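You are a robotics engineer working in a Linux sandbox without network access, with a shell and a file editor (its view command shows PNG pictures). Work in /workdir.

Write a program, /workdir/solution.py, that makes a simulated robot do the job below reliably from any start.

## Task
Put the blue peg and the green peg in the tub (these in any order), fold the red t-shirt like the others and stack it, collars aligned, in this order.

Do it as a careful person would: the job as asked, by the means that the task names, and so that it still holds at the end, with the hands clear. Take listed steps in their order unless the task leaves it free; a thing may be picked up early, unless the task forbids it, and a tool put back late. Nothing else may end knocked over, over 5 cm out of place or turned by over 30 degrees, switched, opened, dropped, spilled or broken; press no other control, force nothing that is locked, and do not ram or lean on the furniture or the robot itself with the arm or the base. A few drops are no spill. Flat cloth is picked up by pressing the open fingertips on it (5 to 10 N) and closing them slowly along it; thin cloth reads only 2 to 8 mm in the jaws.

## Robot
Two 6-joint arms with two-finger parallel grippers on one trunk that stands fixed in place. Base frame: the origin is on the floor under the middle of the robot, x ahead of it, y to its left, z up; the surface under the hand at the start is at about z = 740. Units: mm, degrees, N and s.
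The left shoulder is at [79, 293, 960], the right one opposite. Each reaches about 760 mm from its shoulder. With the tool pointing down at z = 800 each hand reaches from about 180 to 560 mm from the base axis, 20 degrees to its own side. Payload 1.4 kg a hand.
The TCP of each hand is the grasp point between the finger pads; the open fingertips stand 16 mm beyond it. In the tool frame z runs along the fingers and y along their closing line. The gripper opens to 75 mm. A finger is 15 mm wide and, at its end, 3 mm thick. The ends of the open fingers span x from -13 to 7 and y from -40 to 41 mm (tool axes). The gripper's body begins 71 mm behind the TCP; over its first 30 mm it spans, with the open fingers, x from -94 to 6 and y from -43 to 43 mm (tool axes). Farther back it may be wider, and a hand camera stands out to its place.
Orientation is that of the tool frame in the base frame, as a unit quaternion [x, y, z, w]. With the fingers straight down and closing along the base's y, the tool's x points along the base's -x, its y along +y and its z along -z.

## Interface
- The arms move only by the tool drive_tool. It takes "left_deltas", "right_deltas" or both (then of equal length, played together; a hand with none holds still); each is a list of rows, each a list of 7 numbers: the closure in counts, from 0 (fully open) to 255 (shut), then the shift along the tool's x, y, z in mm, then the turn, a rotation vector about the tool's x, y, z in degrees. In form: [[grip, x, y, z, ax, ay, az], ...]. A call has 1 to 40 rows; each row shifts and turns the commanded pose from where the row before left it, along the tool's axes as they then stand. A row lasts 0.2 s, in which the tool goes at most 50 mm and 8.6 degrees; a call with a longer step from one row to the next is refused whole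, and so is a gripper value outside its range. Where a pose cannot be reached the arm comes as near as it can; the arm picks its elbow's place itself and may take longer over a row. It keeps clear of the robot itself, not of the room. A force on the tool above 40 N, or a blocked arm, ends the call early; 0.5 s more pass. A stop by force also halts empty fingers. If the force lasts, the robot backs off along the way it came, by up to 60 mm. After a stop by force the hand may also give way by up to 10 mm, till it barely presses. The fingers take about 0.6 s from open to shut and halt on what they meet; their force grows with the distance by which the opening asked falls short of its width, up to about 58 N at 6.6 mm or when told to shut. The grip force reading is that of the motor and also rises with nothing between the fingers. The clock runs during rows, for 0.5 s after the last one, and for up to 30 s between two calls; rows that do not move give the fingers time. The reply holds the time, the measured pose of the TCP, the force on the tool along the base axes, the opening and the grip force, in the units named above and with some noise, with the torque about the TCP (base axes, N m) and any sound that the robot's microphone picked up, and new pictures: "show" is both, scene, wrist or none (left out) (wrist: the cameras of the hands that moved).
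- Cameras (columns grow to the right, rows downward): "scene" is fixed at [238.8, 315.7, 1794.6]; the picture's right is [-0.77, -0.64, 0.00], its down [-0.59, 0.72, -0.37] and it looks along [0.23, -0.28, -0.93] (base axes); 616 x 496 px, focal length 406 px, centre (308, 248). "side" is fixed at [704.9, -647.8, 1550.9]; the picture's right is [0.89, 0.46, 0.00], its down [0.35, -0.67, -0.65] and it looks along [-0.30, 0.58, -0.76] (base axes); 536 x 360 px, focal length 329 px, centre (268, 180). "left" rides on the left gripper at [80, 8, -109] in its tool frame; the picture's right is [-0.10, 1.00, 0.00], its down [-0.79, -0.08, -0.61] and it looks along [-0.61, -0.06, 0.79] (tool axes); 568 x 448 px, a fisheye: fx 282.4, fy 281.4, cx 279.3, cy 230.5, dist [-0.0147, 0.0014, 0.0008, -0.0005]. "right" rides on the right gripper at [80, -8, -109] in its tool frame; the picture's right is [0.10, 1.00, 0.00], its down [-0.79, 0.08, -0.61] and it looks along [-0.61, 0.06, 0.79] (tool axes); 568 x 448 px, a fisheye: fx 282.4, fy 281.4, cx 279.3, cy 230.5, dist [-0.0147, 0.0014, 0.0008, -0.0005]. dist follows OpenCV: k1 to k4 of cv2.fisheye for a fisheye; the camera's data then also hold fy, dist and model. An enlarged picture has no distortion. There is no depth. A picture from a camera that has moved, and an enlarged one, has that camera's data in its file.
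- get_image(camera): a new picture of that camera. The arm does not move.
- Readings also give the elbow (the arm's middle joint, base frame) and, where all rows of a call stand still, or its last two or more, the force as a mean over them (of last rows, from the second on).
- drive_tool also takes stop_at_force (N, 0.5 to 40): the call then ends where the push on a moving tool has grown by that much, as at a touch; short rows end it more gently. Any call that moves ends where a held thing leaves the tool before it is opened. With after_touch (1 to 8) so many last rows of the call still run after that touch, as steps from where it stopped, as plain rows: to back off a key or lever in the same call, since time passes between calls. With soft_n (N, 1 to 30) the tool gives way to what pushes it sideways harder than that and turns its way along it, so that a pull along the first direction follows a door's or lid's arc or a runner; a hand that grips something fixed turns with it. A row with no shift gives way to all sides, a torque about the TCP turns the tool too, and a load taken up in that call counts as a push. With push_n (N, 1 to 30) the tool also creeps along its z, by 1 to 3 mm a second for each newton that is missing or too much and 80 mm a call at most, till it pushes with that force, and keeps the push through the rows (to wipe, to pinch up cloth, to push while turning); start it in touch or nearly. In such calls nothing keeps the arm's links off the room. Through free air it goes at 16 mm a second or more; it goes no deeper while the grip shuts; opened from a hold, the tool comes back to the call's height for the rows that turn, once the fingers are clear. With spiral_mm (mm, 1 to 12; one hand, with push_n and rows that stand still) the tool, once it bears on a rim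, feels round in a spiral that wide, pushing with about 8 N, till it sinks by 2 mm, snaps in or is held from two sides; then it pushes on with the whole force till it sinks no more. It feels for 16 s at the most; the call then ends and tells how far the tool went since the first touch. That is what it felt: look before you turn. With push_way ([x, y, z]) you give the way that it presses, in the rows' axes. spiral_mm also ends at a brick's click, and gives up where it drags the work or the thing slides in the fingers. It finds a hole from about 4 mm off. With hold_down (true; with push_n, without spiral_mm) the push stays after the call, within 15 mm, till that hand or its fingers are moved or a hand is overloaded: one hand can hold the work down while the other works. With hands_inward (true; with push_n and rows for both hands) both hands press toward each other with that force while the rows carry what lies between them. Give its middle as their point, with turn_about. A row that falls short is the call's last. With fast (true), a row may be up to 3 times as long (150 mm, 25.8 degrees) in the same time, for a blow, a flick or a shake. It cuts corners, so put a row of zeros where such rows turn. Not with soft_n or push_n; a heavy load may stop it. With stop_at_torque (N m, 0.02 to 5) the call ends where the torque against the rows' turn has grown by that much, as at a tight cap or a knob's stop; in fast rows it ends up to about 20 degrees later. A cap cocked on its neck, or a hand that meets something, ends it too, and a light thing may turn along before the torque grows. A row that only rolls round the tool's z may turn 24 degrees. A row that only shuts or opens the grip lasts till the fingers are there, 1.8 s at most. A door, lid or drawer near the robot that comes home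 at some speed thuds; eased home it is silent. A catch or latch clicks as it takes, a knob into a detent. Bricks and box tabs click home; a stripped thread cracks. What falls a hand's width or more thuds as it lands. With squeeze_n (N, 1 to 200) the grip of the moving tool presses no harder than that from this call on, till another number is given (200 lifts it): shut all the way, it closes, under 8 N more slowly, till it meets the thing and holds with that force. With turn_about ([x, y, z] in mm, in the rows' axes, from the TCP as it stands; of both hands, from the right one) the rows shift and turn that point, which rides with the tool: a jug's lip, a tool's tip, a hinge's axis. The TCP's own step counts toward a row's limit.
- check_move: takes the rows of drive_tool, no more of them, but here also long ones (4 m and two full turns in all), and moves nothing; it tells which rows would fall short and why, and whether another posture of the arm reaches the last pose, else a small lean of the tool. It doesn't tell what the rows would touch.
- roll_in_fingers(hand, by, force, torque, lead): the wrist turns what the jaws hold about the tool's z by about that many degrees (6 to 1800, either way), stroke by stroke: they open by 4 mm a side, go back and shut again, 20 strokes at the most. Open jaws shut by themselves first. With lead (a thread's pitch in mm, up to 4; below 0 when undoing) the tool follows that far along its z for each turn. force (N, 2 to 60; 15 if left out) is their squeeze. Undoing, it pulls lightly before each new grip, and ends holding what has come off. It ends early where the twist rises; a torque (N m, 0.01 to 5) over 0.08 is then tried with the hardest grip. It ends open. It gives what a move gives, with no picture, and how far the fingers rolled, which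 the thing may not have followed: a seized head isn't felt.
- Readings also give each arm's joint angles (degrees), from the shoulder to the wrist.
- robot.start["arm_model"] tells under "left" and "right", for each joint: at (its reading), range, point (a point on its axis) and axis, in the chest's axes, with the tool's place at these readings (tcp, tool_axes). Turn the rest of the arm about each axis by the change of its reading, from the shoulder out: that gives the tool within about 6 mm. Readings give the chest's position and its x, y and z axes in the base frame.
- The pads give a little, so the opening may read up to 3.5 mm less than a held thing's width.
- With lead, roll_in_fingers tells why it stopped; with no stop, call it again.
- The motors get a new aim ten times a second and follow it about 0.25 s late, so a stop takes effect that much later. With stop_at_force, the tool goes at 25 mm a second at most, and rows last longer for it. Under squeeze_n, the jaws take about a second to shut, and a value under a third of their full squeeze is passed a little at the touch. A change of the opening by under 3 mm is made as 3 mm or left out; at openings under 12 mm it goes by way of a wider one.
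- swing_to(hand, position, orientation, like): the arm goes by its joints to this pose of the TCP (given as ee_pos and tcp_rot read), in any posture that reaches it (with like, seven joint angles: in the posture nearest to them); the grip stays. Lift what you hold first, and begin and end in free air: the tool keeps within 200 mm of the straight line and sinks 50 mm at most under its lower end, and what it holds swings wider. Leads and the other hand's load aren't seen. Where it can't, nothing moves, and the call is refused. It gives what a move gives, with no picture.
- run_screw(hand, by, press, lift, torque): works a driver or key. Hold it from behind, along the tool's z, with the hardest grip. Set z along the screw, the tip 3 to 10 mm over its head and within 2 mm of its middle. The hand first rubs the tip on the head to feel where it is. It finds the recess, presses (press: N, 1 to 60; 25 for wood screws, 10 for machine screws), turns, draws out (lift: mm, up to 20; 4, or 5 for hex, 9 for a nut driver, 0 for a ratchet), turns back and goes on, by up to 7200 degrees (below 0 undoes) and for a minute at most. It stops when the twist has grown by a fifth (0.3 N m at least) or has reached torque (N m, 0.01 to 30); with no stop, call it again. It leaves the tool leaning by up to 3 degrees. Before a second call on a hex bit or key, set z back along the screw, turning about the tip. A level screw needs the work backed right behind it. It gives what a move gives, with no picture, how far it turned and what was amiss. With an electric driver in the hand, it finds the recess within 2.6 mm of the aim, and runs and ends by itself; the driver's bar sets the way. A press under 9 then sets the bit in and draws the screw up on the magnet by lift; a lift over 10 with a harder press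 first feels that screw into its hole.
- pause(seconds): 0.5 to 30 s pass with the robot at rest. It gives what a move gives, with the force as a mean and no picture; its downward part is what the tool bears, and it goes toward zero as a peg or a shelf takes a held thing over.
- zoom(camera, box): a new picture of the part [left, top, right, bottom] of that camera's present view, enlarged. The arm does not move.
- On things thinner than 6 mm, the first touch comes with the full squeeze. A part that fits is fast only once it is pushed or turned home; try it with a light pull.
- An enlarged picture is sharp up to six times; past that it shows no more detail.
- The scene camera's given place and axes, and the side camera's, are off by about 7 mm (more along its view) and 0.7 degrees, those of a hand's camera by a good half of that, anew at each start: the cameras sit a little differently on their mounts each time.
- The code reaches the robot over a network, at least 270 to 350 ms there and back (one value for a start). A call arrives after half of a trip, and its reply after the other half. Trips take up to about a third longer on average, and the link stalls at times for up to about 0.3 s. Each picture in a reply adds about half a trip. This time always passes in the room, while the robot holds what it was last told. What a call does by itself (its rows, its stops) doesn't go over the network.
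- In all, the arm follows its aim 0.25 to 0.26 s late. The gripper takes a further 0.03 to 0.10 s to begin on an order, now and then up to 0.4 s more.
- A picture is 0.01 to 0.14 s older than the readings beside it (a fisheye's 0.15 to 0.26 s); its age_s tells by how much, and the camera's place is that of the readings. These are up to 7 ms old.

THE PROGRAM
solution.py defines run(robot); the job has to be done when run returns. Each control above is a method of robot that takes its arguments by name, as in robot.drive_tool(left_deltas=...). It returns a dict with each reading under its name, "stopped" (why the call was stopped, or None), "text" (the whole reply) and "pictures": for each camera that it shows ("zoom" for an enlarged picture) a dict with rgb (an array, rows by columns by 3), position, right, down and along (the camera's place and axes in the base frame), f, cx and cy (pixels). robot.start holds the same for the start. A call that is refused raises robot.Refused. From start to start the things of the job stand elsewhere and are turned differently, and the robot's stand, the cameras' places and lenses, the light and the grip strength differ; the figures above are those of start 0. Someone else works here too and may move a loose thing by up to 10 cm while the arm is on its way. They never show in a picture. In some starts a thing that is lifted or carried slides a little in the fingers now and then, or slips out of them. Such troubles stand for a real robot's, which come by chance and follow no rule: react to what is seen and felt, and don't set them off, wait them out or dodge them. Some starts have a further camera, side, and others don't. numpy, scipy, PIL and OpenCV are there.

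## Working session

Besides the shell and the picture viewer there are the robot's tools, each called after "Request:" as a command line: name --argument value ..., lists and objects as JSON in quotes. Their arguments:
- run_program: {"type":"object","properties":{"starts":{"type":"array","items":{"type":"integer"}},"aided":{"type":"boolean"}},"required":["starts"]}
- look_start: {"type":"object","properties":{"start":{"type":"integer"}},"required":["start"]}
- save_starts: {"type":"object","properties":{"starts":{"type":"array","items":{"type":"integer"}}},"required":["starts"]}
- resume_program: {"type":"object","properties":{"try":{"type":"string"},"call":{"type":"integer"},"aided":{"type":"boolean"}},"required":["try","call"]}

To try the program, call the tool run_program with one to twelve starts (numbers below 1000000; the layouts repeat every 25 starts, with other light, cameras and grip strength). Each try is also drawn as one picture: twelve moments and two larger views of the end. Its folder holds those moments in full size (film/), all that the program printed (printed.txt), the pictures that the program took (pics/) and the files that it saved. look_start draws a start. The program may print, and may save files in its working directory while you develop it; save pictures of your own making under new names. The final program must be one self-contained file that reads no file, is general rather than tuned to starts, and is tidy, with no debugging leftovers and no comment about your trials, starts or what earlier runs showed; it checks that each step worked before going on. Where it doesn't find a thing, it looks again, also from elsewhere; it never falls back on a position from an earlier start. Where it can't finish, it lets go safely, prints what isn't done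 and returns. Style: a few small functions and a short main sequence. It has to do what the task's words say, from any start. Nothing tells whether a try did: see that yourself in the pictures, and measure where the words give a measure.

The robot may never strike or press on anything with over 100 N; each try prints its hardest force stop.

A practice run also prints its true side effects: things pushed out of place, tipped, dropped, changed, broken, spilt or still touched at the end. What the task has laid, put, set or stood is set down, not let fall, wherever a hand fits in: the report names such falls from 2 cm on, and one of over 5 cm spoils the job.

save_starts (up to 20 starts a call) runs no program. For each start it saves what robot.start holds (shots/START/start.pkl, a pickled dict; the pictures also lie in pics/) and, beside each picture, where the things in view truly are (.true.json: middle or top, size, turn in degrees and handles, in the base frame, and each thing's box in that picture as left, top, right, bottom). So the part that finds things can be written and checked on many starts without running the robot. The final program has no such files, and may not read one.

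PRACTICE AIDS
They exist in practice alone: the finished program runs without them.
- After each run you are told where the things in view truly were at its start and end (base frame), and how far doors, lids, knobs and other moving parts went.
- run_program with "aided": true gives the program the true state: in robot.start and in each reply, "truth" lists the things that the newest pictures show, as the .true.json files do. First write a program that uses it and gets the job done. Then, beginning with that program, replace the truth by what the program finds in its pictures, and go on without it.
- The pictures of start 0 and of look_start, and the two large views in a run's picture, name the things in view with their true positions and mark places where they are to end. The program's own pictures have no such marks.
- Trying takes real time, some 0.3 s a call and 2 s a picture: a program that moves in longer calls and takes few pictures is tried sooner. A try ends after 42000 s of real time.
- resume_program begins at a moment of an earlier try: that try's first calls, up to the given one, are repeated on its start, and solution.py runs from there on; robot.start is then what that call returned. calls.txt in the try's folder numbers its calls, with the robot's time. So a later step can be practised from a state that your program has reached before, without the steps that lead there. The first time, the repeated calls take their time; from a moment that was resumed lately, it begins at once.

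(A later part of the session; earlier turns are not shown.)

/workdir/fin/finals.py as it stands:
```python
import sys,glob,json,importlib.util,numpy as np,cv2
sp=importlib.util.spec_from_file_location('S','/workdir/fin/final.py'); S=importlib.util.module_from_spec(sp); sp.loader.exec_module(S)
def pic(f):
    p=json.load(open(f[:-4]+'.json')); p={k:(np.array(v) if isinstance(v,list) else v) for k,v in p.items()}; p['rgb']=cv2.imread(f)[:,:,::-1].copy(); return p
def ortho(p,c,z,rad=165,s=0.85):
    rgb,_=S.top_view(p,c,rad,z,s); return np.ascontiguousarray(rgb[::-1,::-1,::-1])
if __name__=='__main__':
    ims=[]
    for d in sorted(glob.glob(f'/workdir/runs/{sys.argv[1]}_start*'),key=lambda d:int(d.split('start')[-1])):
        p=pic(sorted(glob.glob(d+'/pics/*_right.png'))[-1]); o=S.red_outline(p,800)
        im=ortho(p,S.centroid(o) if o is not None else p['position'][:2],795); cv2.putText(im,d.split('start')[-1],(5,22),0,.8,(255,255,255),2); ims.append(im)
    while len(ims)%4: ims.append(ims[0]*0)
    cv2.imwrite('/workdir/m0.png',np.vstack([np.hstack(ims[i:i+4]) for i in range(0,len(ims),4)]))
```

```bash
cd /workdir/fin; cat a_core.py
```

```text
"""Put the blue and the green peg in the tub, then fold the red t-shirt and stack it on the pile.

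Places are fingertip places in the base frame (mm), angles are degrees, and forces are newtons.
"""
from contextlib import suppress
from itertools import product

import cv2
import numpy as np
from scipy.ndimage import map_coordinates
from scipy.optimize import least_squares
from scipy.spatial import cKDTree
from scipy.spatial.transform import Rotation

TABLE = 740.0
CLOTH = TABLE + 4.0
MIDDLE = np.array([440.0, 0.0])
UP = np.array([0.0, 0.0, 1.0])
SIDE = {"left": 1, "right": -1}
OPEN, SHUT = 75.0, 0.0


class Trouble(Exception):
    """A step did not work."""


# ---------------------------------------------------------------- geometry

def spin(vector):
    return Rotation.from_rotvec(vector).as_matrix()


def unit(vector):
    return vector / np.linalg.norm(vector)


def turn_between(a, b):
    return Rotation.from_matrix(a.T @ b).as_rotvec()


def degrees_between(a, b):
    return np.degrees(np.linalg.norm(turn_between(a, b)))


def along(degrees):
    return np.array([np.cos(np.radians(degrees)), np.sin(np.radians(degrees))])


def bearing(vector):
    return np.degrees(np.arctan2(vector[1], vector[0]))


def wrap(degrees, period=360):
    return (degrees + period / 2) % period - period / 2


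def at(xy, z):
    return np.array([xy[0], xy[1], z], float)


def attitude(yaw, pitch=0.0, roll=0.0):
    """Tool axes with the fingers down, leaning by pitch toward yaw and by roll to the left of it."""
    lean = Rotation.from_euler("ZXY", [yaw, roll, -pitch], degrees=True)
    return lean.as_matrix() @ np.diag([-1.0, 1.0, -1.0])


def leaning(yaw, toward, degrees):
    """Tool axes with the fingers down at this yaw, then leant over to point toward a bearing."""
    return spin(at(along(toward - 90), 0) * np.radians(degrees)) @ attitude(yaw)


class Frame:
    """Plane coordinates: u along the heading, v to the left of it."""

    def __init__(self, origin, yaw):
        self.origin, self.yaw = np.array(origin, float), yaw
        self.axes = np.array([along(yaw), along(yaw + 90)])

    def local(self, points):
        return (points - self.origin) @ self.axes.T

    def world(self, u, v):
        return self.origin + np.array([u, v]) @ self.axes

    def moved(self, u, v):
        return Frame(self.world(u, v), self.yaw)

    def toward(self, other, share):
        return Frame(self.origin + (other.origin - self.origin) * share, self.yaw + (other.yaw - self.yaw) * share)

    def headed_near(self, yaw):
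        return Frame(self.origin, yaw + wrap(self.yaw - yaw, 180))

    def agrees_with(self, other):
        return np.linalg.norm(self.origin - other.origin) < 15 and abs(wrap(self.yaw - other.yaw, 180)) < 15


def area(outline):
    return cv2.contourArea(outline.astype(np.float32)) if len(outline) else 0.0


def centroid(outline):
    moments = cv2.moments(outline.astype(np.float32))
    return np.array([moments["m10"], moments["m01"]]) / moments["m00"]


def boxed(outline, yaw):
    """Middle frame and size of the rectangle with this heading round an outline."""
    frame = Frame([0, 0], yaw)
    local = frame.local(outline)
    return frame.moved(*(local.min(0) + local.max(0)) / 2), np.ptp(local, axis=0)


def squared(outline, yaw):
    """Middle frame and size of a roughly rectangular outline, headed near yaw."""
    hull = cv2.approxPolyDP(cv2.convexHull(outline.astype(np.float32)), 2, True)[:, 0]
    edges = (np.roll(hull, 1, 0) - hull) @ [1, 1j]
    turn = np.degrees(np.angle(np.sum(np.abs(edges) ** 2 * np.exp(4j * np.angle(edges))))) / 4
    return boxed(outline, yaw + wrap(turn - yaw, 90))


def mirror_axis(outline):
    """Frame at the centroid of an outline, along its best axis of symmetry."""
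    centre, tree = centroid(outline), cKDTree(outline)

    def misfit(yaw):
        frame = Frame(centre, yaw)
        return tree.query(centre + frame.local(outline[::4]) * [1, -1] @ frame.axes)[0].mean()

    rough = min(range(-90, 90, 3), key=misfit)
    return Frame(centre, min(np.arange(rough - 3, rough + 3, 0.2), key=misfit))


def follow(frame, marks, outline):
    """Move a frame so that the marks (in its coordinates) lie on the outline again."""
    tree = cKDTree(outline)

    def misses(x):
        moved = Frame(frame.origin + x[:2], frame.yaw + x[2] / 4)
        return np.r_[tree.query(moved.origin + marks @ moved.axes, k=2)[0].mean(1), 0.05 * x]

    x = np.zeros(3)
    for scale in (10.0, 2.0):
        x = least_squares(misses, x + 1e-3, loss="cauchy", f_scale=scale, x_scale=5).x
    return Frame(frame.origin + x[:2], frame.yaw + x[2] / 4)


# ---------------------------------------------------------------- arms

JOINTS = [0, 1, 3, 4, 5, 6]
FRICTION_LAG = np.radians([0.2, 0.3, 0.95, 1.4, 0.85, 1.0])
LAG_PER_REACH = np.radians([0.0, 2.6, 0.0, 0.0, 0.0, 0.0]) / 1000  # rad / mm
STEADY_SAG = np.radians([0.0, 0.25, 0.1, 0.0, 0.0, 0.0])
STIFFNESS = np.array([80.0, 80.0, 80.0, 10.0, 10.0, 10.0]) * 1000  # N mm / rad
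FINGERTIP = np.array([0.0, 0.0, 16.0])


class Arm:
    """Kinematics of one arm, with what is known of its errors and of its present command."""

    def __init__(self, name, start):
        model, chest = start["arm_model"][name], np.array(start["chest position"])
        self.name, self.side = name, SIDE[name]
        self.zero = np.radians(model["at"])[JOINTS]
        self.limits = np.radians(model["range"])[JOINTS]
        self.limits[2, 0] = np.radians(18)
        self.points = np.array(model["point"])[JOINTS] + chest
        self.axes = np.array([unit(axis) for axis in np.array(model["axis"])[JOINTS]])
        self.tcp = np.array(model["tcp"]) + chest
        self.frame = Rotation.from_matrix(np.array(model["tool_axes"]).T).as_matrix()
        self.base = self.points[0, :2]
        self.joint_error, self.camera_error = np.zeros(6), np.zeros(3)
        self.read(start)
        self.restart(self.reading, OPEN)

    def read(self, reply):
        self.q = np.radians(reply[self.name + "_joint angles"])[JOINTS]
        self.width = reply[self.name + "_grip_width"]
        self.reading = (np.array(reply[self.name + "_ee_pos"]),
                        Rotation.from_quat(reply[self.name + "_tcp_rot"]).as_matrix())

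    def restart(self, command, gap):
        """Go on from where the arm stands, under the given commanded TCP pose."""
        self.command, self.lead = command, np.zeros(6)
        tip, frame = self.pose()
        self.goal = dict(tip=tip, frame=frame, gap=gap, press=0.0)

    def chain(self, q):
        """TCP, tool axes, joint places and joint axes at these joint angles."""
        turns = spin(self.axes * (q - self.zero)[:, None])
        frame, shift, points, axes = np.eye(3), np.zeros(3), [], []
        for point, axis, turn in zip(self.points, self.axes, turns):
            points.append(frame @ point + shift)
            axes.append(frame @ axis)
            shift = shift + frame @ (point - turn @ point)
            frame = frame @ turn
        return frame @ self.tcp + shift, frame @ self.frame, np.array(points), np.array(axes)

    def forward(self, q):
        """True fingertip place, tool axes and Jacobian at these joint readings."""
        tcp, frame, points, axes = self.chain(q + self.joint_error)
        tip = tcp + frame @ FINGERTIP
        return tip, frame, np.vstack([np.cross(axes, tip - points).T, axes.T])

    def inverse(self, tip, frame, q=None):
        """Joint readings that bring the fingertips nearest to the pose, and the miss in mm."""
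        q = self.zero if q is None else q
        weight = np.array([1, 1, 1, 200, 200, 200])
        for _ in range(40):
            here, axes, jacobian = self.forward(q)
            miss = np.r_[tip - here, axes @ turn_between(axes, frame)] * weight
            if np.abs(miss).max() < 0.1:
                break
            jacobian = jacobian * weight[:, None]
            step = np.linalg.solve(jacobian.T @ jacobian + 100 * np.eye(6), jacobian.T @ miss)
            q = np.clip(q + step * min(1, 0.4 / np.abs(step).max()), *self.limits.T)
        return q, np.linalg.norm(miss)

    def pose(self):
        return self.forward(self.q)[:2]

    def reading_at(self, tip, frame):
        return self.chain(self.inverse(tip, frame)[0])[:2]

    def shortfall(self):
        """How far the fingertips stand from their goal, as far as friction explains it."""
        return np.clip(self.goal["tip"] - self.pose()[0], -10, 10)

    def reaches(self, tip, frame, elbow=32):
        q, miss = self.inverse(tip, frame)
        room = np.minimum(q - self.limits[:, 0], self.limits[:, 1] - q)
        return miss < 1 and q[2] > np.radians(elbow) and room.min() > np.radians(3)

    def least_lean(self, tips, yaw, toward=None, least=0):
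        """Tool axes with this yaw, leaning as little as brings all these places into easy reach."""
        for degrees in range(least, 56, 2):
            frame = leaning(yaw, yaw if toward is None else toward, degrees)
            if all(self.reaches(tip, frame) for tip in tips):
                return frame
        raise Trouble(f"the {self.name} hand cannot reach {tips[0].round()}")

    def way_up(self):
        """A place well above the table that the hand reaches with its present tool axes."""
        tip, frame = self.goal["tip"], self.goal["frame"]
        for height, pull in product((max(tip[2], 885), 850, 820), range(0, 200, 20)):
            place = at(tip[:2] + pull * unit(self.base - tip[:2]), height)
            if self.reaches(place, frame, elbow=26):
                return place
        return tip

    def commands(self, goals):
        """TCP poses to command so that the soft, sticky joints follow these goals."""
        q, poses = self.q, []
        for goal in goals:
            target, miss = self.inverse(goal["tip"], goal["frame"], q)
            if miss > 16:
                raise Trouble(f"the {self.name} hand cannot reach {goal['tip'].round()}")
            travel, q = target - q, target
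            self.lead = self.lead + np.minimum(1, (travel / np.radians(0.4)) ** 2) * (np.sign(travel) - self.lead)
            lag = FRICTION_LAG + LAG_PER_REACH * np.linalg.norm(self.chain(q)[2][4, :2] - self.base)
            push = -goal["press"] * self.forward(q)[2][2] / STIFFNESS
            poses.append(self.chain(np.clip(q + self.lead * lag - STEADY_SAG + push, *self.limits.T))[:2])
        return poses

    def rows_to(self, pose, gap, count):
        """So many rows of drive_tool that lead the command to a TCP pose."""
        (place, frame), self.command = self.command, pose
        shift, turn = (pose[0] - place) / count, turn_between(frame, pose[1]) / count
        grip = int(round(255 * (1 - gap / OPEN)))
        return [[grip, *(shift @ frame @ spin(turn * k)).tolist(), *np.degrees(turn).tolist()] for k in range(count)]


def blend(a, b, share):
    goal = {key: a[key] + (b[key] - a[key]) * share for key in ("tip", "gap", "press")}
    return dict(goal, frame=a["frame"] @ spin(turn_between(a["frame"], b["frame"]) * share))


def raised(stage, height):
    return {arm: dict(key, tip=key["tip"] + height * UP) for arm, key in stage.items()}


class Rig:
    """The robot, driven by fingertip goals in the calibrated frame.

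    A key changes some of a hand's goal (tip, frame, gap, press), in so many rows or at so long a step.
    A stage holds one key for every arm that takes part.
    """

    def __init__(self, robot):
        self.robot = robot
        self.left, self.right = self.arms = [Arm(name, robot.start) for name in SIDE]
        self.scene, self.scene_error = robot.start["pictures"]["scene"], np.zeros(6)
        self.parked = set()

    def take(self, reply):
        for arm in self.arms:
            arm.read(reply)
        return reply

    def move(self, arm, *keys, **options):
        return self.together(*[{arm: key} for key in keys], **options)

    def together(self, *stages, step=35.0, **options):
        """Lead the arms through these stages, in step."""
        goals = {arm: [arm.goal] for arm in stages[0]}
        for stage in stages:
            legs = {arm: (goals[arm][-1], {**goals[arm][-1], **key}) for arm, key in stage.items()}
            count = int(np.ceil(max(max(end.get("rows", 1), degrees_between(start["frame"], end["frame"]) / 6.5,
                                        np.linalg.norm(end["tip"] - start["tip"]) / end.get("step", step))
                                    for start, end in legs.values())))
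            for arm, (start, end) in legs.items():
                goals[arm] += [blend(start, end, (i + 1) / count) for i in range(count)]
        rows = {arm: [] for arm in goals}
        for i, poses in enumerate(zip(*[arm.commands(goals[arm][1:]) for arm in goals]), 1):
            count = int(np.ceil(max(max(np.linalg.norm(place - arm.command[0]) / 49,
                                        degrees_between(arm.command[1], frame) / 8.5, 1)
                                    for arm, (place, frame) in zip(goals, poses))))
            for arm, pose in zip(goals, poses):
                arm.goal = goals[arm][i]
                rows[arm] += arm.rows_to(pose, arm.goal["gap"], count)
        return self.play(rows, options)

    def play(self, rows, options):
        """Drive the rows, and make sure that they were played to their end."""
        self.parked -= set(rows)
        total = max(map(len, rows.values()))
        for first in range(0, total, 40):
            deltas = {arm.name + "_deltas": rows[arm][first:first + 40] for arm in rows}
            reply = self.take(self.robot.drive_tool(**deltas, **(options if first + 40 >= total else {})))
            if reply["stopped"] or "out of reach" in reply["text"]:
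                for arm in rows:
                    arm.restart(arm.reading, arm.goal["gap"])
                    if not reply["stopped"]:
                        with suppress(Trouble):
                            self.swing(arm, *arm.pose())
                raise Trouble(reply["stopped"] or "a hand fell short of its way")
        return reply

    def swing(self, arm, tip, frame):
        tcp, axes = arm.reading_at(tip, frame)
        for _ in range(3):
            with suppress(self.robot.Refused):
                self.take(self.robot.swing_to(hand=arm.name, position=tcp.tolist(),
                                              orientation=Rotation.from_matrix(axes).as_quat().tolist()))
                arm.restart((tcp, axes), arm.goal["gap"])
                self.parked.discard(arm)
                return
            self.robot.pause(seconds=1)
        raise Trouble(f"the {arm.name} arm finds no way to {tip.round()}")

    def park(self, *arms):
        """Swing the arms out to the sides, clear of the scene camera's view of the table."""
        for arm in arms or self.arms:
            if arm not in self.parked:
                self.swing(arm, at(arm.base + 300 * along(80 * arm.side), 960), attitude(80 * arm.side))
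                self.parked.add(arm)

    def approach(self, arm, xy):
        """Bring a parked arm over the table, short of a place."""
        if arm in self.parked:
            heading = bearing(xy - arm.base)
            reach = np.clip(np.linalg.norm(xy - arm.base), 300, 380)
            self.swing(arm, at(arm.base + reach * along(heading), 900), attitude(heading))

    def retreat(self, *arms):
        """Draw the hands up and back, and park them."""
        self.together({arm: dict(tip=arm.way_up()) for arm in arms}, step=45)
        self.park(*arms)

    def touch_down(self, stage):
        """Lower the hands from above till they press lightly. Gives how much higher each met the floor."""
        self.together(raised(stage, 22), {arm: dict(key, step=8) for arm, key in stage.items()},
                      dict.fromkeys(stage, dict(press=5.0, rows=2)))
        return {arm: -arm.shortfall()[2] for arm in stage}

    def look(self, centre, radius):
        """An enlarged scene picture of the table round this place."""
        pixels = project(self.scene, np.array([at(centre + radius * along(a), TABLE) for a in range(0, 360, 30)]))
        size = np.array(self.scene["rgb"].shape[1::-1])
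        box = np.r_[np.clip(pixels.min(0), 0, size - 20), np.clip(pixels.max(0), 20, size)]
        picture = self.robot.zoom(camera="scene", box=[int(b) for b in box])["pictures"]["zoom"]
        return shifted(picture, self.scene_error[:3], spin(self.scene_error[3:]))

    def peek(self, arm, *keys):
        """Move a hand, and give its camera's picture with the camera's calibrated place."""
        picture = self.move(arm, *keys, dict(rows=2), show="wrist")["pictures"][arm.name]
        return mounted(picture, arm, arm.reading, arm.q)

    def views(self, centre, radius):
        """Pictures of the table: from above first, then more widely, then from the hands."""
        self.park()
        yield self.look(centre, radius)
        yield self.look(MIDDLE, 700)
        for arm in self.arms:
            for heading in np.array([30, -10, -50]) * arm.side:
                self.swing(arm, at(arm.base + 330 * along(heading), 960), attitude(heading, 15))
                yield self.peek(arm)
            self.park(arm)

    def find(self, finder, name, centre=MIDDLE, radius=600):
        for picture in self.views(centre, radius):
            if (found := finder(picture)) is not None:
                self.park()
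                return found
        raise Trouble(f"{name} is nowhere to be seen")


def let_go_safely(rig, trouble):
    """Set down whatever the hands still hold, open them and park the arms."""
    print("trouble:", trouble)
    anyway = suppress(Trouble, rig.robot.Refused)
    busy = [arm for arm in rig.arms if arm not in rig.parked]
    if holding := [arm for arm in busy if arm.goal["gap"] == SHUT and arm.width > 1.2]:
        with anyway:
            rig.together({arm: dict(tip=at(arm.goal["tip"], TABLE + 10), press=0.0) for arm in holding},
                         step=10, stop_at_force=14)
    for arm in busy:
        with anyway:
            rig.move(arm, dict(gap=34.0, press=0.0, rows=3), dict(rows=2), squeeze_n=200)
        for height in range(int(arm.goal["tip"][2]) + 20, int(TABLE) + 100, 20):
            with anyway:
                rig.move(arm, dict(tip=at(arm.goal["tip"], height)))
        with anyway:
            rig.move(arm, dict(tip=arm.way_up()))
        with anyway:
            rig.park(arm)


# ---------------------------------------------------------------- pictures

def shifted(picture, shift, turn):
    axes = {key: turn @ np.array(picture[key]) for key in ("right", "down", "along")}
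    return {**picture, **axes, "position": picture["position"] + shift}


def mounted(picture, arm, reading, q):
    """A hand camera's picture with the camera's place corrected for the arm's errors."""
    tip, frame, _ = arm.forward(q)
    turn = frame @ reading[1].T
    place = tip + frame @ (arm.camera_error - FINGERTIP) + turn @ (picture["position"] - reading[0])
    return shifted(picture, place - picture["position"], turn)


def project(picture, points):
    offset = points - picture["position"]
    x, y, z = (offset @ picture[key] for key in ("right", "down", "along"))
    if picture.get("model") == "fisheye":
        radius = np.hypot(x, y) + 1e-9
        angle = np.arctan2(radius, z)
        z = radius / (angle * np.polyval([*picture["dist"][::-1], 1], angle ** 2))
    return np.stack([picture["cx"] + picture["f"] * x / z,
                     picture["cy"] + picture.get("fy", picture["f"]) * y / z], -1)


def rays(picture, pixels):
    x = (pixels[:, 0] - picture["cx"]) / picture["f"]
    y = (pixels[:, 1] - picture["cy"]) / picture.get("fy", picture["f"])
    z = np.ones_like(x)
    if picture.get("model") == "fisheye":
        angle = radius = np.hypot(x, y) + 1e-9
        for _ in range(4):
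            angle = radius / np.polyval([*picture["dist"][::-1], 1], angle ** 2)
        z = radius / np.tan(angle)
    directions = np.c_[x, y, z] @ np.array([picture["right"], picture["down"], picture["along"]])
    return directions / np.linalg.norm(directions, axis=1, keepdims=True)


def on_plane(picture, pixels, height):
    directions = rays(picture, pixels)
    drop = np.minimum(directions[:, 2:], -1e-3)
    return (picture["position"] + directions * (height - picture["position"][2]) / drop)[:, :2]


def top_view(picture, centre, radius, height, pitch):
    """Colours and places on a level square round a place, rows along x and columns along y."""
    steps = np.arange(-radius, radius + pitch / 2, pitch)
    x, y = np.meshgrid(centre[0] + steps, centre[1] + steps, indexing="ij")
    pixels = project(picture, np.dstack([x, y, np.full_like(x, height)])).astype(np.float32)
    return cv2.remap(np.ascontiguousarray(picture["rgb"]), pixels, None, cv2.INTER_LINEAR), np.dstack([x, y])


def channels(rgb):
    return cv2.split(cv2.GaussianBlur(rgb.astype(np.float32), (0, 0), 0.8) + 4)


def redness(rgb):
    r, g, b = channels(rgb)
    return (r - np.maximum(g, 0.8 * b)) / (r + g) - np.maximum(0, (g - b) / (r + g))


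def yellowness(rgb):
    r, g, b = channels(rgb)
    return (np.minimum(r, 1.3 * g) - b) / (r + b)


def tint(rgb, colour):
    """How blue or green each pixel is."""
    r, g, b = channels(rgb)
    own, other = (b, g) if colour == "blue" else (g, b)
    return (own - np.maximum(r, other)) / own


def largest_contour(mask):
    found = cv2.findContours(mask.astype(np.uint8), cv2.RETR_EXTERNAL, cv2.CHAIN_APPROX_NONE)[0]
    return max(found, key=cv2.contourArea)[:, 0] if found else np.zeros((0, 2), int)


def red_contour(picture):
    red, light = redness(picture["rgb"]) > 0.24, channels(picture["rgb"])[0]
    return largest_contour(red & (light > 0.25 * np.percentile(light[red], 90)) if red.any() else red)


def red_outline(picture, height):
    """The red t-shirt's outline at this height, or None."""
    outline = on_plane(picture, red_contour(picture), height)
    return outline if area(outline) > 10000 else None


def find_red(rig, centre, radius, height):
    return rig.find(lambda picture: red_outline(picture, height), "the red t-shirt", centre, radius)


def edge_pixels(picture):
    """Points of the shirt's outline where it borders on bare table."""
    pixels = red_contour(picture)
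    cols, rows = pixels.T
    down, right = np.gradient(cv2.GaussianBlur(redness(picture["rgb"]), (0, 0), 1.5))
    outward = -np.c_[right[rows, cols], down[rows, cols]]
    outward /= np.linalg.norm(outward, axis=1, keepdims=True) + 1e-9
    size = np.array(picture["rgb"].shape[1::-1])
    beyond = np.clip(pixels + 5 * outward, 0, size - 1).astype(int)
    r, g, b = cv2.GaussianBlur(picture["rgb"], (0, 0), 1)[beyond[:, 1], beyond[:, 0]].astype(float).T
    clear = (r > 55) & (r > 1.03 * b) & (r < 1.5 * g) & (pixels.min(1) > 5) & ((size - pixels).min(1) > 6)
    return (pixels + 0.5 * outward)[clear]


def shirt_frame(outline):
    """Frame of a flat shirt: the origin at its collar, u toward its hem."""
    frame = mirror_axis(outline)
    u, v = frame.local(outline).T
    if u[np.abs(v).argmax()] > 0:
        frame, u = Frame(frame.origin, wrap(frame.yaw + 180)), -u
    return frame.moved(u.min(), 0)


# ---------------------------------------------------------------- calibration

SCENE_SPREAD = np.r_[5, 5, 8, np.radians([0.5, 0.5, 0.5])]
ARM_SPREAD = np.r_[np.radians([0.5, 0.3, 0.4, 2, 2, 2]), 3.5, 3.5, 3.5]
VIEWPOINTS = ((200, 230, 850, 0), (350, 130, 810, 0), (230, 30, 810, -20),  # u, v over the shirt, z, yaw
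              (130, -140, 810, -55), (70, 70, 830, -80), (120, 170, 880, -40))


def edge_views(rig, arm, shirt):
    """What one hand sees of the shirt's edge from several poses."""
    rig.swing(arm, at(arm.base + [320, 0], 920), attitude(0))
    for u, v, z, yaw in VIEWPOINTS:
        tip = at(shirt.world(u, v * arm.side), z)
        with suppress(Trouble):
            frame = arm.least_lean([tip], yaw * arm.side, least=6)
            picture = rig.move(arm, dict(tip=tip, frame=frame), dict(rows=2), show="wrist")["pictures"][arm.name]
            pixels = edge_pixels(picture)[::5]
            steepness = -rays(picture, pixels)[:, 2]
            pixels, steepness = pixels[steepness > 0.2], steepness[steepness > 0.2]
            blur = (picture["position"][2] - TABLE) / steepness ** 2 / picture["f"]
            yield arm, arm.reading, arm.q, picture, pixels, 1 / (1 + blur)
    rig.park(arm)


def fit_errors(rig, overview, views, margin=150):
    """Fit camera and joint errors so that all pictures agree on the shirt's outline. Gives the misfit."""
    mask = np.zeros(np.add(overview["rgb"].shape[:2], 2 * margin), np.uint8)
    cv2.fillPoly(mask, [red_contour(overview).astype(np.int32) + margin], 1)
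    distance = cv2.distanceTransform(1 - mask, cv2.DIST_L2, 5) - cv2.distanceTransform(mask, cv2.DIST_L2, 5)
    distance = cv2.GaussianBlur(distance - 0.5 * np.sign(distance), (0, 0), 1)
    distance *= (overview["position"][2] - TABLE) / overview["f"]

    def residuals(x, scale):
        rig.scene_error = x[:6] * SCENE_SPREAD
        for arm, errors in zip(rig.arms, x[6:].reshape(2, 9) * ARM_SPREAD):
            arm.joint_error, arm.camera_error = errors[:6], errors[6:]
        scene, misses = shifted(overview, rig.scene_error[:3], spin(rig.scene_error[3:])), []
        for arm, reading, q, picture, pixels, weights in views:
            points = on_plane(mounted(picture, arm, reading, q), pixels, CLOTH)
            seen = project(scene, np.c_[points, np.full(len(points), CLOTH)]) + margin
            misses.append(weights * map_coordinates(distance, seen.T[::-1], order=1, mode="nearest"))
        misses = np.concatenate(misses)
        return np.r_[np.sign(misses) * scale * np.sqrt(np.log1p((misses / scale) ** 2)) / 3, x]

    x = np.zeros(24)
    for scale in (6.0, 1.5):
        x = least_squares(residuals, x, args=(scale,), max_nfev=12).x
    return 3 * np.median(np.abs(residuals(x, 1e3)[:-len(x)]))


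def calibrate(rig):
    """Learn where the cameras and fingertips truly are, with the flat shirt as the pattern."""
    for _ in range(3):
        rig.scene_error = np.zeros(6)
        outline = find_red(rig, MIDDLE, 400, CLOTH)
        overview, shirt = rig.look(centroid(outline), 380), shirt_frame(outline)
        if fit_errors(rig, overview, [view for arm in rig.arms for view in edge_views(rig, arm, shirt)]) < 2.5:
            return
    raise Trouble("the cameras do not agree on where the red t-shirt lies")
```

```bash
cd /workdir/fin; diff v2/c_fold.py c_fold.py; diff v2/d_stack.py d_stack.py; cat exp_tail.py harness.py; cat b_pegs.py
```

```text
8c8,9
< SHOULDER_SPREAD = 6.0  # how far each shoulder's fold rolls outward while the packet is carried
---
> HEM_DRAG = 8.0  # how far stroking it flat drags a turned hem along
> SHOULDER_SPREAD = 7.0  # how far each shoulder's fold rolls outward while the packet is carried
131c132,133
<     end = at(shirt.frame.world(shirt.length - HEM_GRIP, (2 * crease - shirt.half + BITE) * side), CLOTH + 12)
---
>     across = 2 * crease - shirt.half + BITE + HEM_DRAG
>     end = at(shirt.frame.world(shirt.length - HEM_GRIP, across * side), CLOTH + 12)
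164c166
<             if v[u > 0.8 * shirt.length].max() > crease + 30:
---
>             if v[u > 0.8 * shirt.length].max() > crease + 34:
166c168
<             elif v.max() > crease + 70:
---
>             elif v.max() > crease + 74:
236c238,241
<     """Hoist the strip by its shoulders and lay its upper half over the lower one. Gives the packet's frame."""
---
>     """Hoist the strip by its shoulders and lay its upper half over the lower one. Gives the packet's frame.
> 
>     The upper half is laid down as it hangs, so that the sleeves are trapped between the halves before they can dangle.
>     """
243,245c248,250
<     radius = hanging - half + COLLAR_OVERSHOOT
<     rig.together(*[shoulder_hold(crease, grips, radius * np.sin(angle), 30 + (radius - 22) * np.cos(angle),
<                                  30 - 4 * angle, -6.37 * angle) for angle in np.linspace(0.2, np.pi / 2, 7)])
---
>     reach = hanging - half + COLLAR_OVERSHOOT
>     rig.together(*[shoulder_hold(crease, grips, reach * share, 30 + (reach - 30) * (1 - share) ** 1.25,
>                                  30 - 6 * share, -10 * share) for share in np.linspace(0.05, 1, 6)])
289c294
<     for height, too_short in ((30, 15), (26, 20)):
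---
>     for height, too_short in ((30, 7), (26, 12)):
44c44
<         frame, size = max((squared(outline, yaw) for yaw in (0, 90)), key=lambda box: box[1][0])
---
>         frame, self.size = max((squared(outline, yaw) for yaw in (0, 90)), key=lambda box: box[1][0])
49d48
<         self.size = size + 8
113,114c112,114
<     def stage(self, frame, floor, stretch=0.0, landed=False, **more):
<         return {self.near: self.near_hold(frame, floor, landed=landed, **more),
---
>     def stage(self, frame, floor, stretch=0.0, landed=False, slew=0.0, **more):
>         """Both hands' keys; slew holds the near hand back, which swings the collar end to its side."""
>         return {self.near: self.near_hold(frame.moved(-slew, 0), floor, landed=landed, **more),
184,186c184,187
<     rig.together(carry.stage(over.toward(release, 0.1), carry.high - 25, stretch, rear=rear, step=12),
<                  carry.stage(over.toward(release, 0.75), PILE_TOP + SKIM + 5, stretch / 2, rear=rear, step=10),
<                  carry.stage(release, PILE_TOP + SKIM, rear=rear, step=10),
---
>     sweep = dict(slew=abs(release.local(over.origin)[1]) / 3.5, rear=rear, step=10)
>     rig.together(carry.stage(over.toward(release, 0.1), carry.high - 25, stretch, **sweep),
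>                  carry.stage(over.toward(release, 0.75), PILE_TOP + SKIM + 5, stretch / 2, **sweep),
>                  carry.stage(release, PILE_TOP + SKIM, **sweep),
207c208
<     crease = pile.frame.moved(6 - max(packet.length, pile.size[0] - 4) / 2, 4 * np.sign(pile.frame.origin[1]))
---
>     crease = pile.frame.moved(6 - max(packet.length, pile.size[0] + 4) / 2, 4 * np.sign(pile.frame.origin[1]))
def cuffs(rig, frame, tag):
    r = rig.robot.get_image(camera='scene')
    for t in r.get('truth') or []:
        if t['name'] == 'red t-shirt':
            c = np.array(t['own_corners'] + [t['neck']]); say('TRUTH', tag, *np.c_[frame.local(c[:, :2]), c[:, 2] - 740])
_together = Rig.together
def _split(self, *stages, **k):
    if sys._getframe(1).f_code.co_name == 'fold_collar' and len(stages) > 3:
        f = sys._getframe(1).f_locals['crease']
        def shot(tag):
            try: snap(self, at(f.world(70, 0), 1000), tag, 190); cuffs(self, f, tag)
            except Exception: say(traceback.format_exc())
        shot('hoist'); _together(self, *stages[:3], **k); shot('mid')
        return _together(self, *stages[3:], **k)
    return _together(self, *stages, **k)
Rig.together = _split
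_fold_collar = fold_collar
def fold_collar(rig, shirt):
    dump(rig, 'strip', shirt=dict(shirt.__dict__, frame=(shirt.frame.origin, shirt.frame.yaw))); say('STRIP', rig.last['time_s'])
    return _fold_collar(rig, shirt)
def run(robot):
    rig = Rig(robot)
    rig.cameras = {k: p for k, p in robot.start['pictures'].items() if k in ('scene', 'side')}
    try:
        calibrate(rig)
        folded = fold_shirt(rig)
        dump(rig, 'folded'); say('FOLDED', rig.last['time_s'])
        try: cuffs(rig, folded, 'folded')
        except Exception: say(traceback.format_exc())
        stack_shirt(rig, folded)
    except Exception as trouble:
        say(traceback.format_exc()); let_go_safely(rig, trouble)


# ---- development harness
import pickle, base64, sys, traceback
np.set_printoptions(precision=0, suppress=True, linewidth=200)
def say(*a):
    with open('log.txt', 'a') as f: print(*a, file=f)
WATCH = set()
_play = Rig.play
def _logged(self, rows, options):
    f = sys._getframe(1)
    while f.f_code.co_name in ('together', 'peek', 'move', '_split'): f = f.f_back
    tag = f.f_code.co_name
    goals = {arm: arm.goal for arm in rows}
    try:
        return _play(self, rows, options)
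    finally:
        r = self.last
        odd = [l for l in r['text'].split('\n') if not l.startswith(('time_s', 'left_', 'right_', 'chest', 'left joints', 'right joints'))]
        if odd: say('TEXT', odd)
        for arm, g in goals.items():
            tip, fr = arm.pose()
            say(f"{r['time_s']:6.1f}", tag, arm.name[0], 'goal', g['tip'], 'off', tip - g['tip'], 'rot', np.degrees(turn_between(g['frame'], fr)), 'F', np.array(r[arm.name + '_wrist_force']), 'w', arm.width, 'q', np.degrees(arm.q), r['stopped'] or '')
        if tag in WATCH: snap(self, np.mean([a.goal['tip'] for a in self.arms], 0) if len(rows) > 1 else list(rows)[0].goal['tip'], tag)
Rig.play = _logged
_take = Rig.take
def _kept(self, reply):
    if 'text' in reply: self.last = reply
    return _take(self, reply)
Rig.take = _kept
COUNT = [0]
def snap(rig, c, tag, rad=210):
    ims = []
    for name, p in rig.cameras.items():
        px = project(p, np.array([at(np.array(c[:2]) + rad * along(a), z) for a in range(0, 360, 30) for z in (760, max(800, c[2]))]))
        size = np.array(p['rgb'].shape[1::-1]); box = np.r_[np.clip(px.min(0), 0, size - 20), np.clip(px.max(0), 20, size)]
        im = rig.robot.zoom(camera=name, box=[int(b) for b in box])['pictures']['zoom']['rgb']
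        cv2.imwrite(f'w{COUNT[0]:02d}_{name}_{tag}.png', im[:, :, ::-1])
    COUNT[0] += 1
def dump(rig, name, **more):
    start = dict(rig.robot.start); start['pictures'] = {k: dict(p, rgb=p['rgb'].shape) for k, p in start['pictures'].items()}
    pickle.dump(dict(scene_error=rig.scene_error, start=start, arms=[(a.joint_error, a.camera_error, a.command, a.goal['gap']) for a in rig.arms], **more), open(name + '.pkl', 'wb'))
def restore(robot, blob):
    st = pickle.loads(base64.b64decode(blob)); now = robot.start
    start = {**st['start'], **{k: v for k, v in now.items() if k != 'pictures'}}
    start['pictures'] = {k: dict(p, rgb=np.zeros(p['rgb'], np.uint8)) for k, p in st['start']['pictures'].items()}
    robot.start = start
    rig = Rig(robot); rig.scene_error = st['scene_error']
    rig.cameras = {k: p for k, p in start['pictures'].items() if k in ('scene', 'side')}
    for a, (j, c, _, _) in zip(rig.arms, st['arms']):
        a.joint_error, a.camera_error = j, c
        a.restart(a.reading_at(at(a.base + 300 * along(80 * a.side), 960), attitude(80 * a.side)), 26.0 if a.width < 50 else OPEN)
    rig.parked = set(rig.arms)
    return rig, st


# ---------------------------------------------------------------- pegs

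PEG_LENGTH, PEG_HEIGHT, PEG_GAP, PEG_SQUEEZE = 82.0, 15.0, 50.0, 15
TUB_SIZE, TUB_RIM, TUB_FLOOR = np.array([130.0, 100.0]), TABLE + 50, TABLE + 4
CARRY = TUB_RIM + 30
BETWEEN_ARMS = np.array([400.0, 0.0])


def cloth_near(picture, measure, level, place):
    return np.mean(measure(top_view(picture, place, 40, TABLE + 10, 2.0)[0]) > level) > 0.1


def find_peg(picture, colour, centre=MIDDLE, radius=650, tolerance=2.2):
    """Frame along the peg of this colour, or None."""
    rgb, places = top_view(picture, centre, radius + 50, TABLE + PEG_HEIGHT / 2, 1.5)
    strength, best = tint(rgb, colour), (tolerance, None)
    for level in (0.35, 0.25, 0.17, 0.1, 0.0, -0.2):
        _, labels, stats, _ = cv2.connectedComponentsWithStats((strength > level).astype(np.uint8))
        for label in np.flatnonzero((stats[:, 4] > 200) & (stats[:, 2:4].max(1) < 75)):
            blob = (labels == label).astype(np.uint8)
            ring = cv2.dilate(blob, np.ones((15, 15))) - cv2.dilate(blob, np.ones((7, 7)))
            own, around = np.percentile(strength[blob > 0], 80), np.percentile(strength[ring > 0], 80)
            points = places[blob > 0]
            frame, size = boxed(points, bearing(np.linalg.svd(points - points.mean(0), full_matrices=False)[2][0]))
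            misfit = abs(size[0] - PEG_LENGTH) / 8 + abs(size[1] - 26) / 12 + max(0, 0.3 - own + around) * 8
            near = np.linalg.norm(frame.origin - centre) < radius and 150 < frame.origin[0] < 850
            if misfit < best[0] and own > 0.08 and near and not cloth_near(picture, yellowness, 0.28, frame.origin):
                best = misfit, frame
    return best[1]


def find_tub(picture, centre=MIDDLE, radius=550):
    """Frame along the tub, known by its bright rim, or None."""
    rgb, places = top_view(picture, centre, radius + 90, TUB_RIM, 2.0)
    light = np.log(cv2.GaussianBlur(rgb.astype(np.float32), (0, 0), 0.7).min(2) + 10)
    seen = cv2.erode((rgb.max(2) > 12).astype(np.uint8), np.ones((7, 7)))
    slopes = np.dstack(np.gradient(light)) * seen[..., None]
    slopes = (slopes / (np.linalg.norm(slopes, axis=2, keepdims=True) + 0.03)).astype(np.float32)
    grid, best = np.dstack(np.mgrid[-90:91:2, -90:91:2]), (0.38, None)
    for yaw in range(-180, 0, 3):
        corner = np.abs(Frame([0, 0], yaw).local(grid)) - TUB_SIZE / 2 + 20
        outside = np.linalg.norm(np.maximum(corner, 0), axis=2) + np.minimum(corner.max(2), 0) - 20
        rim = np.exp(-((outside + 1.5) / 3) ** 2) + 0.7 / (1 + np.exp(np.clip(outside, -30, 30)))
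        pattern = np.dstack(np.gradient(rim)).astype(np.float32)
        match = cv2.matchTemplate(slopes, pattern, cv2.TM_CCORR) / np.linalg.norm(pattern, axis=2).sum()
        row, column = np.unravel_index(match.argmax(), match.shape)
        if match[row, column] > best[0]:
            best = match[row, column], Frame(places[row + 45, column + 45], yaw)
    return best[1]


def lies_in(tub, picture, colour):
    rgb, places = top_view(picture, tub.origin, 80, TUB_FLOOR + PEG_HEIGHT, 1.0)
    inside = (np.abs(tub.local(places)) < TUB_SIZE / 2).all(2) & (rgb.max(2) > 40)
    return np.count_nonzero((tint(rgb, colour) > 0.15) & inside) > 200


def low_tip(xy, floor, frame, gap):
    """The fingertips' place at which the lower one just clears the floor."""
    return at(xy, floor + 2 + gap / 2 * abs(frame[2, 1]) + 8 * abs(frame[2, 0]))


def grip_axes(arm, xy, yaw, spare=0, veer=0):
    """Tool axes for working at a place or a little beyond it, with the jaws closing across a direction."""
    heading = bearing(xy - arm.base)
    return arm.least_lean([at(xy, TABLE), at(xy + spare * along(heading), CARRY + 10)], yaw, heading + veer)


def peg_axes(arm, peg):
    """Tool axes and opening for a peg. Far out the jaws stay level, and turn a crosswise peg as they close."""
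    across, choices = peg.yaw - bearing(peg.origin - arm.base), []
    for turn, veer in product(across * np.array([0, 0.2, 0.4]), repeat=2):
        with suppress(Trouble):
            frame = grip_axes(arm, peg.origin, peg.yaw - turn, veer=veer)
            choices.append((abs(frame[2, 1]) + frame[2, 2] / 2 + abs(turn) / 250, frame, PEG_GAP + abs(turn) / 2))
    if not choices:
        raise Trouble(f"the {arm.name} hand cannot reach the peg")
    return min(choices, key=lambda choice: choice[0])[1:]


def check_peg_held(arm):
    if arm.width < 6:
        raise Trouble("the peg is not in the jaws")


def take_peg(rig, arm, colour, peg):
    """Grip a peg across its middle and lift it. Gives its axis in the tool's frame."""
    rig.approach(arm, peg.origin)
    for _ in range(4):
        expected = peg.headed_near(bearing(peg.origin - arm.base))
        frame, gap = peg_axes(arm, expected)
        above = at(peg.origin, TABLE + 300 * (1 + frame[2, 2])) - 85 * frame[:, 2]
        picture = rig.peek(arm, dict(tip=above, frame=frame, gap=gap))
        peg = find_peg(picture, colour, peg.origin, 130, 3.2)
        if peg is None:
            raise Trouble(f"the {colour} peg is not where it was seen")
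        if peg.agrees_with(expected):
            break
    frame, gap = peg_axes(arm, peg.headed_near(expected.yaw))
    floor = TABLE + rig.touch_down({arm: dict(tip=low_tip(peg.origin, TABLE, frame, gap), frame=frame, gap=gap)})[arm]
    floor += 8 if cloth_near(picture, redness, 0.24, peg.origin) else 0
    place = peg.origin + arm.shortfall()[:2] / 2
    rig.move(arm, dict(tip=low_tip(place, floor, frame, gap), press=0.0, rows=2),
             dict(tip=low_tip(place, floor, frame, 22), gap=SHUT, rows=4), dict(rows=3), squeeze_n=PEG_SQUEEZE)
    rig.move(arm, dict(tip=at(peg.origin, CARRY), step=20))
    check_peg_held(arm)
    return frame.T @ unit(np.cross(frame[:, 1], UP))


def set_down(rig, arm, tip, frame):
    """Lower the held peg from above this place, let it go and rise again."""
    rig.move(arm, dict(tip=at(tip, CARRY), frame=frame, step=30), dict(rows=1), dict(tip=tip + 14 * UP, step=12))
    check_peg_held(arm)
    rig.move(arm, dict(tip=tip + arm.shortfall(), step=6), dict(rows=1), dict(gap=34.0, rows=2), dict(rows=2))
    rig.move(arm, dict(tip=at(tip, CARRY), step=15), squeeze_n=200)


def pass_across(rig, arm, colour, peg):
    """Lay a peg where the other hand can take it."""
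    take_peg(rig, arm, colour, peg)
    turn = bearing(BETWEEN_ARMS - arm.base) - bearing(peg.origin - arm.base)
    frame = spin(UP * np.radians(turn)) @ arm.goal["frame"]
    set_down(rig, arm, low_tip(BETWEEN_ARMS, CLOTH + 4, frame, 34), frame)
    rig.retreat(arm)


def tub_pose(arm, tub, floor, axis):
    """The lowest pose of the hand at which peg and fingers fit into the tub's opening."""
    fingers = [[x, y * (20 + back / 4), -back] for back in range(0, 90, 5)
               for x, y in product((7, -13 - 0.93 * back), (-1, 1))]
    peg = [axis * end * PEG_LENGTH / 2 + [0, side, 0] for end, side in product((-1, 1), (-12, 12))]
    poses = []
    for turn, spare in product((0, -12, 12, -25, 25), (0, 12, 25)):
        with suppress(Trouble):
            frame = grip_axes(arm, tub.origin, tub.yaw + turn, spare)
            points = np.array(peg + fingers) @ frame.T
            for height in np.arange(floor + 5 - points[:, 2].min(), TUB_RIM, 2):
                box, size = boxed(points[height + points[:, 2] < TUB_RIM + 4, :2], tub.yaw)
                if (size < TUB_SIZE - 24).all():
                    if arm.reaches(at(tub.origin - box.origin, CARRY + 20), frame, elbow=28):
                        poses.append((at(tub.origin - box.origin, height), frame))
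                    break
    if not poses:
        raise Trouble("the hand does not fit into the tub")
    return min(poses, key=lambda pose: pose[0][2])


def put_in_tub(rig, arm, colour, peg, tub, floor):
    """Lay a peg in the tub. Tells whether it is then seen there."""
    axis = take_peg(rig, arm, colour, peg)
    for _ in range(4):
        heading = bearing(tub.origin - arm.base)
        expected = tub.headed_near(heading)
        tip, frame = tub_pose(arm, expected, floor, axis)
        picture = rig.peek(arm, dict(tip=at(arm.base + 400 * along(heading), CARRY + 30), frame=attitude(heading),
                                     step=30), dict(tip=at(tip, CARRY + 20), frame=frame, step=30))
        check_peg_held(arm)
        tub = find_tub(picture, tub.origin, 130) or find_tub(rig.look(tub.origin, 250), tub.origin, 150) or tub
        if tub.agrees_with(expected):
            break
    set_down(rig, arm, *tub_pose(arm, tub.headed_near(expected.yaw), floor, axis))
    picture = rig.peek(arm, dict(tip=arm.way_up()))
    rig.park(arm)
    return lies_in(tub, picture, colour)


def stow_peg(rig, colour, floor):
    """Get a peg into the tub, on top of what lies there up to this height."""
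    for _ in range(7):
        try:
            peg = rig.find(lambda picture: find_peg(picture, colour), f"the {colour} peg")
            tub = rig.find(find_tub, "the tub")
            if (np.abs(tub.local(peg.origin)) < TUB_SIZE / 2 + 5).all():
                return
            near, far = sorted(rig.arms, key=lambda arm: np.linalg.norm(tub.origin - arm.base))
            if peg.origin[1] * far.side > 0 and np.linalg.norm(peg.origin - near.base) > 520:
                pass_across(rig, far, colour, peg)
            elif put_in_tub(rig, near, colour, peg, tub, floor):
                return
        except Trouble as trouble:
            let_go_safely(rig, trouble)
    raise Trouble(f"the {colour} peg is not in the tub")
```

```bash
cd /workdir/fin; cat measure.py packets.py; python3 measure.py 034; python3 -c "
from PIL import Image
im=Image.open('/workdir/m0.png'); print(im.size)"
```

```text
import sys,glob,numpy as np,cv2
from finals import S,pic
np.set_printoptions(precision=0,suppress=True,linewidth=200)
def both(d):
    fs=sorted(glob.glob(d+'/pics/*_right.png')); p=pic(fs[-1])
    qs=[q for q in map(pic,fs[-6:-1]) if np.linalg.norm(q['position']-p['position'])<30]
    for q in qs[::-1]:
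        y=S.yellow_outline(q,p['position'][:2]+[0,-60],260)
        if y is not None and S.area(y)>30000: return p,q,y
if __name__=='__main__':
    ims=[]
    for d in sorted(glob.glob(f'/workdir/runs/{sys.argv[1]}_start*'),key=lambda d:int(d.split('start')[-1])):
        n=d.split('start')[-1]
        try: p,q,y=both(d)
        except Exception: print(n,'no view'); continue
        f,size=max((S.squared(y,a) for a in (0,90)),key=lambda b:b[1][0]); r=f.local(S.red_outline(p,793)); Y=f.local(y)
        over=np.r_[Y.min(0)-r.min(0),r.max(0)-Y.max(0)]
        side=lambda s:np.array([np.max(s*r[abs(r[:,0]-u)<5,1],initial=0) for u in (-90,-50,-10,30,60,80)])
        print(n,'pile',size,'red',np.ptp(r,axis=0),'over rear/right/front/left',over,'yaw %.0f'%S.squared(r,0)[0].yaw,'L',side(1),'R',side(-1))
        k=np.arange(165,-165,-.85); X=f.origin+np.dstack(np.meshgrid(k,k,indexing='ij'))@f.axes
        im=cv2.remap(p['rgb'],S.project(p,np.dstack([X,np.full(X.shape[:2],793)])).astype(np.float32),None,1)[:,:,::-1].copy()
        im=np.clip(im*(190/np.percentile(im[100:290,100:290,2],90)),0,255).astype(np.uint8)
        cv2.polylines(im,[((165-Y[:,::-1])/.85).astype(np.int32)],True,(0,255,255),1); cv2.putText(im,n,(5,22),0,.8,(255,255,255),2); ims.append(im)
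    while len(ims)%4: ims.append(ims[0]*0)
    cv2.imwrite('/workdir/m0.png',np.vstack([np.hstack(ims[i:i+4]) for i in range(0,len(ims),4)]))
import sys,glob,numpy as np,cv2
from stages import *
ims=[]
for d in sorted(glob.glob(f'/workdir/runs/{sys.argv[1]}_start*'),key=lambda d:int(d.split('start')[-1])):
    strip,pk=stages(d); im=view(pk,S.squared(S.red_outline(pk,756),0)[0],756,rad=150,s=0.77); cv2.putText(im,d.split('start')[-1],(5,22),0,.8,(255,255,255),2); ims.append(im)
while len(ims)%4: ims.append(ims[0]*0)
cv2.imwrite('/workdir/m0.png',np.vstack([np.hstack(ims[i:i+4]) for i in range(0,len(ims),4)]))
276 pile [224. 187.] red [230. 205.] over rear/right/front/left [-5.  7. 11. 12.] yaw -1 L [103. 104. 102. 103. 101.  97.] R [ 89.  89.  90.  94. 100.  99.]
278 pile [216. 177.] red [223. 190.] over rear/right/front/left [ 0. 15.  7. -3.] yaw -1 L [81. 84. 84. 86. 84. 85.] R [ 80.  90.  94. 103. 100.  98.]
280 pile [213. 174.] red [229. 177.] over rear/right/front/left [-2.  8. 18. -5.] yaw 0 L [75. 75. 73. 74. 76. 80.] R [92. 87. 91. 95. 95. 93.]
281 pile [216. 178.] red [219. 196.] over rear/right/front/left [ 2. -9.  0. 27.] yaw 6 L [ 84.  87. 102. 110. 112. 116.] R [77. 79. 79. 74. 73. 68.]
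283 pile [216. 177.] red [230. 182.] over rear/right/front/left [ 0. -5. 14. 10.] yaw -0 L [96. 98. 95. 91. 92. 90.] R [78. 78. 83. 83. 81. 78.]
284 pile [214. 177.] red [225. 188.] over rear/right/front/left [-2. 12. 14. -1.] yaw -1 L [74. 75. 72. 86. 81. 84.] R [ 89.  93. 100. 101.  99.  99.]
287 pile [219. 182.] red [225. 215.] over rear/right/front/left [-11.  11.  17.  22.] yaw -3 L [105. 109. 113. 112. 109. 107.] R [ 76.  85.  93.  95.  99. 101.]
289 pile [221. 181.] red [233. 189.] over rear/right/front/left [ 4.  9.  8. -2.] yaw -1 L [69. 71. 84. 88. 81. 82.] R [90. 91. 96. 97. 99. 98.]
290 pile [216. 180.] red [230. 197.] over rear/right/front/left [ 0. -4. 14. 22.] yaw 7 L [ 80.  88.  97. 104. 109. 111.] R [76. 82. 85. 85. 85. 83.]
291 pile [218. 183.] red [233. 226.] over rear/right/front/left [ 1. 21. 13. 21.] yaw 1 L [ 94.  96.  99. 113. 111. 104.] R [ 91.  99. 110. 106. 110. 110.]
294 pile [215. 179.] red [230. 202.] over rear/right/front/left [ 1.  4. 13. 18.] yaw -0 L [105. 106. 107. 107. 103. 102.] R [80. 82. 93. 93. 92. 86.]
299 pile [219. 179.] red [229. 192.] over rear/right/front/left [ 3.  2.  7. 10.] yaw 1 L [ 91.  91.  92.  96.  98. 100.] R [91. 86. 88. 89. 90. 91.]
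(1556, 1167)
```

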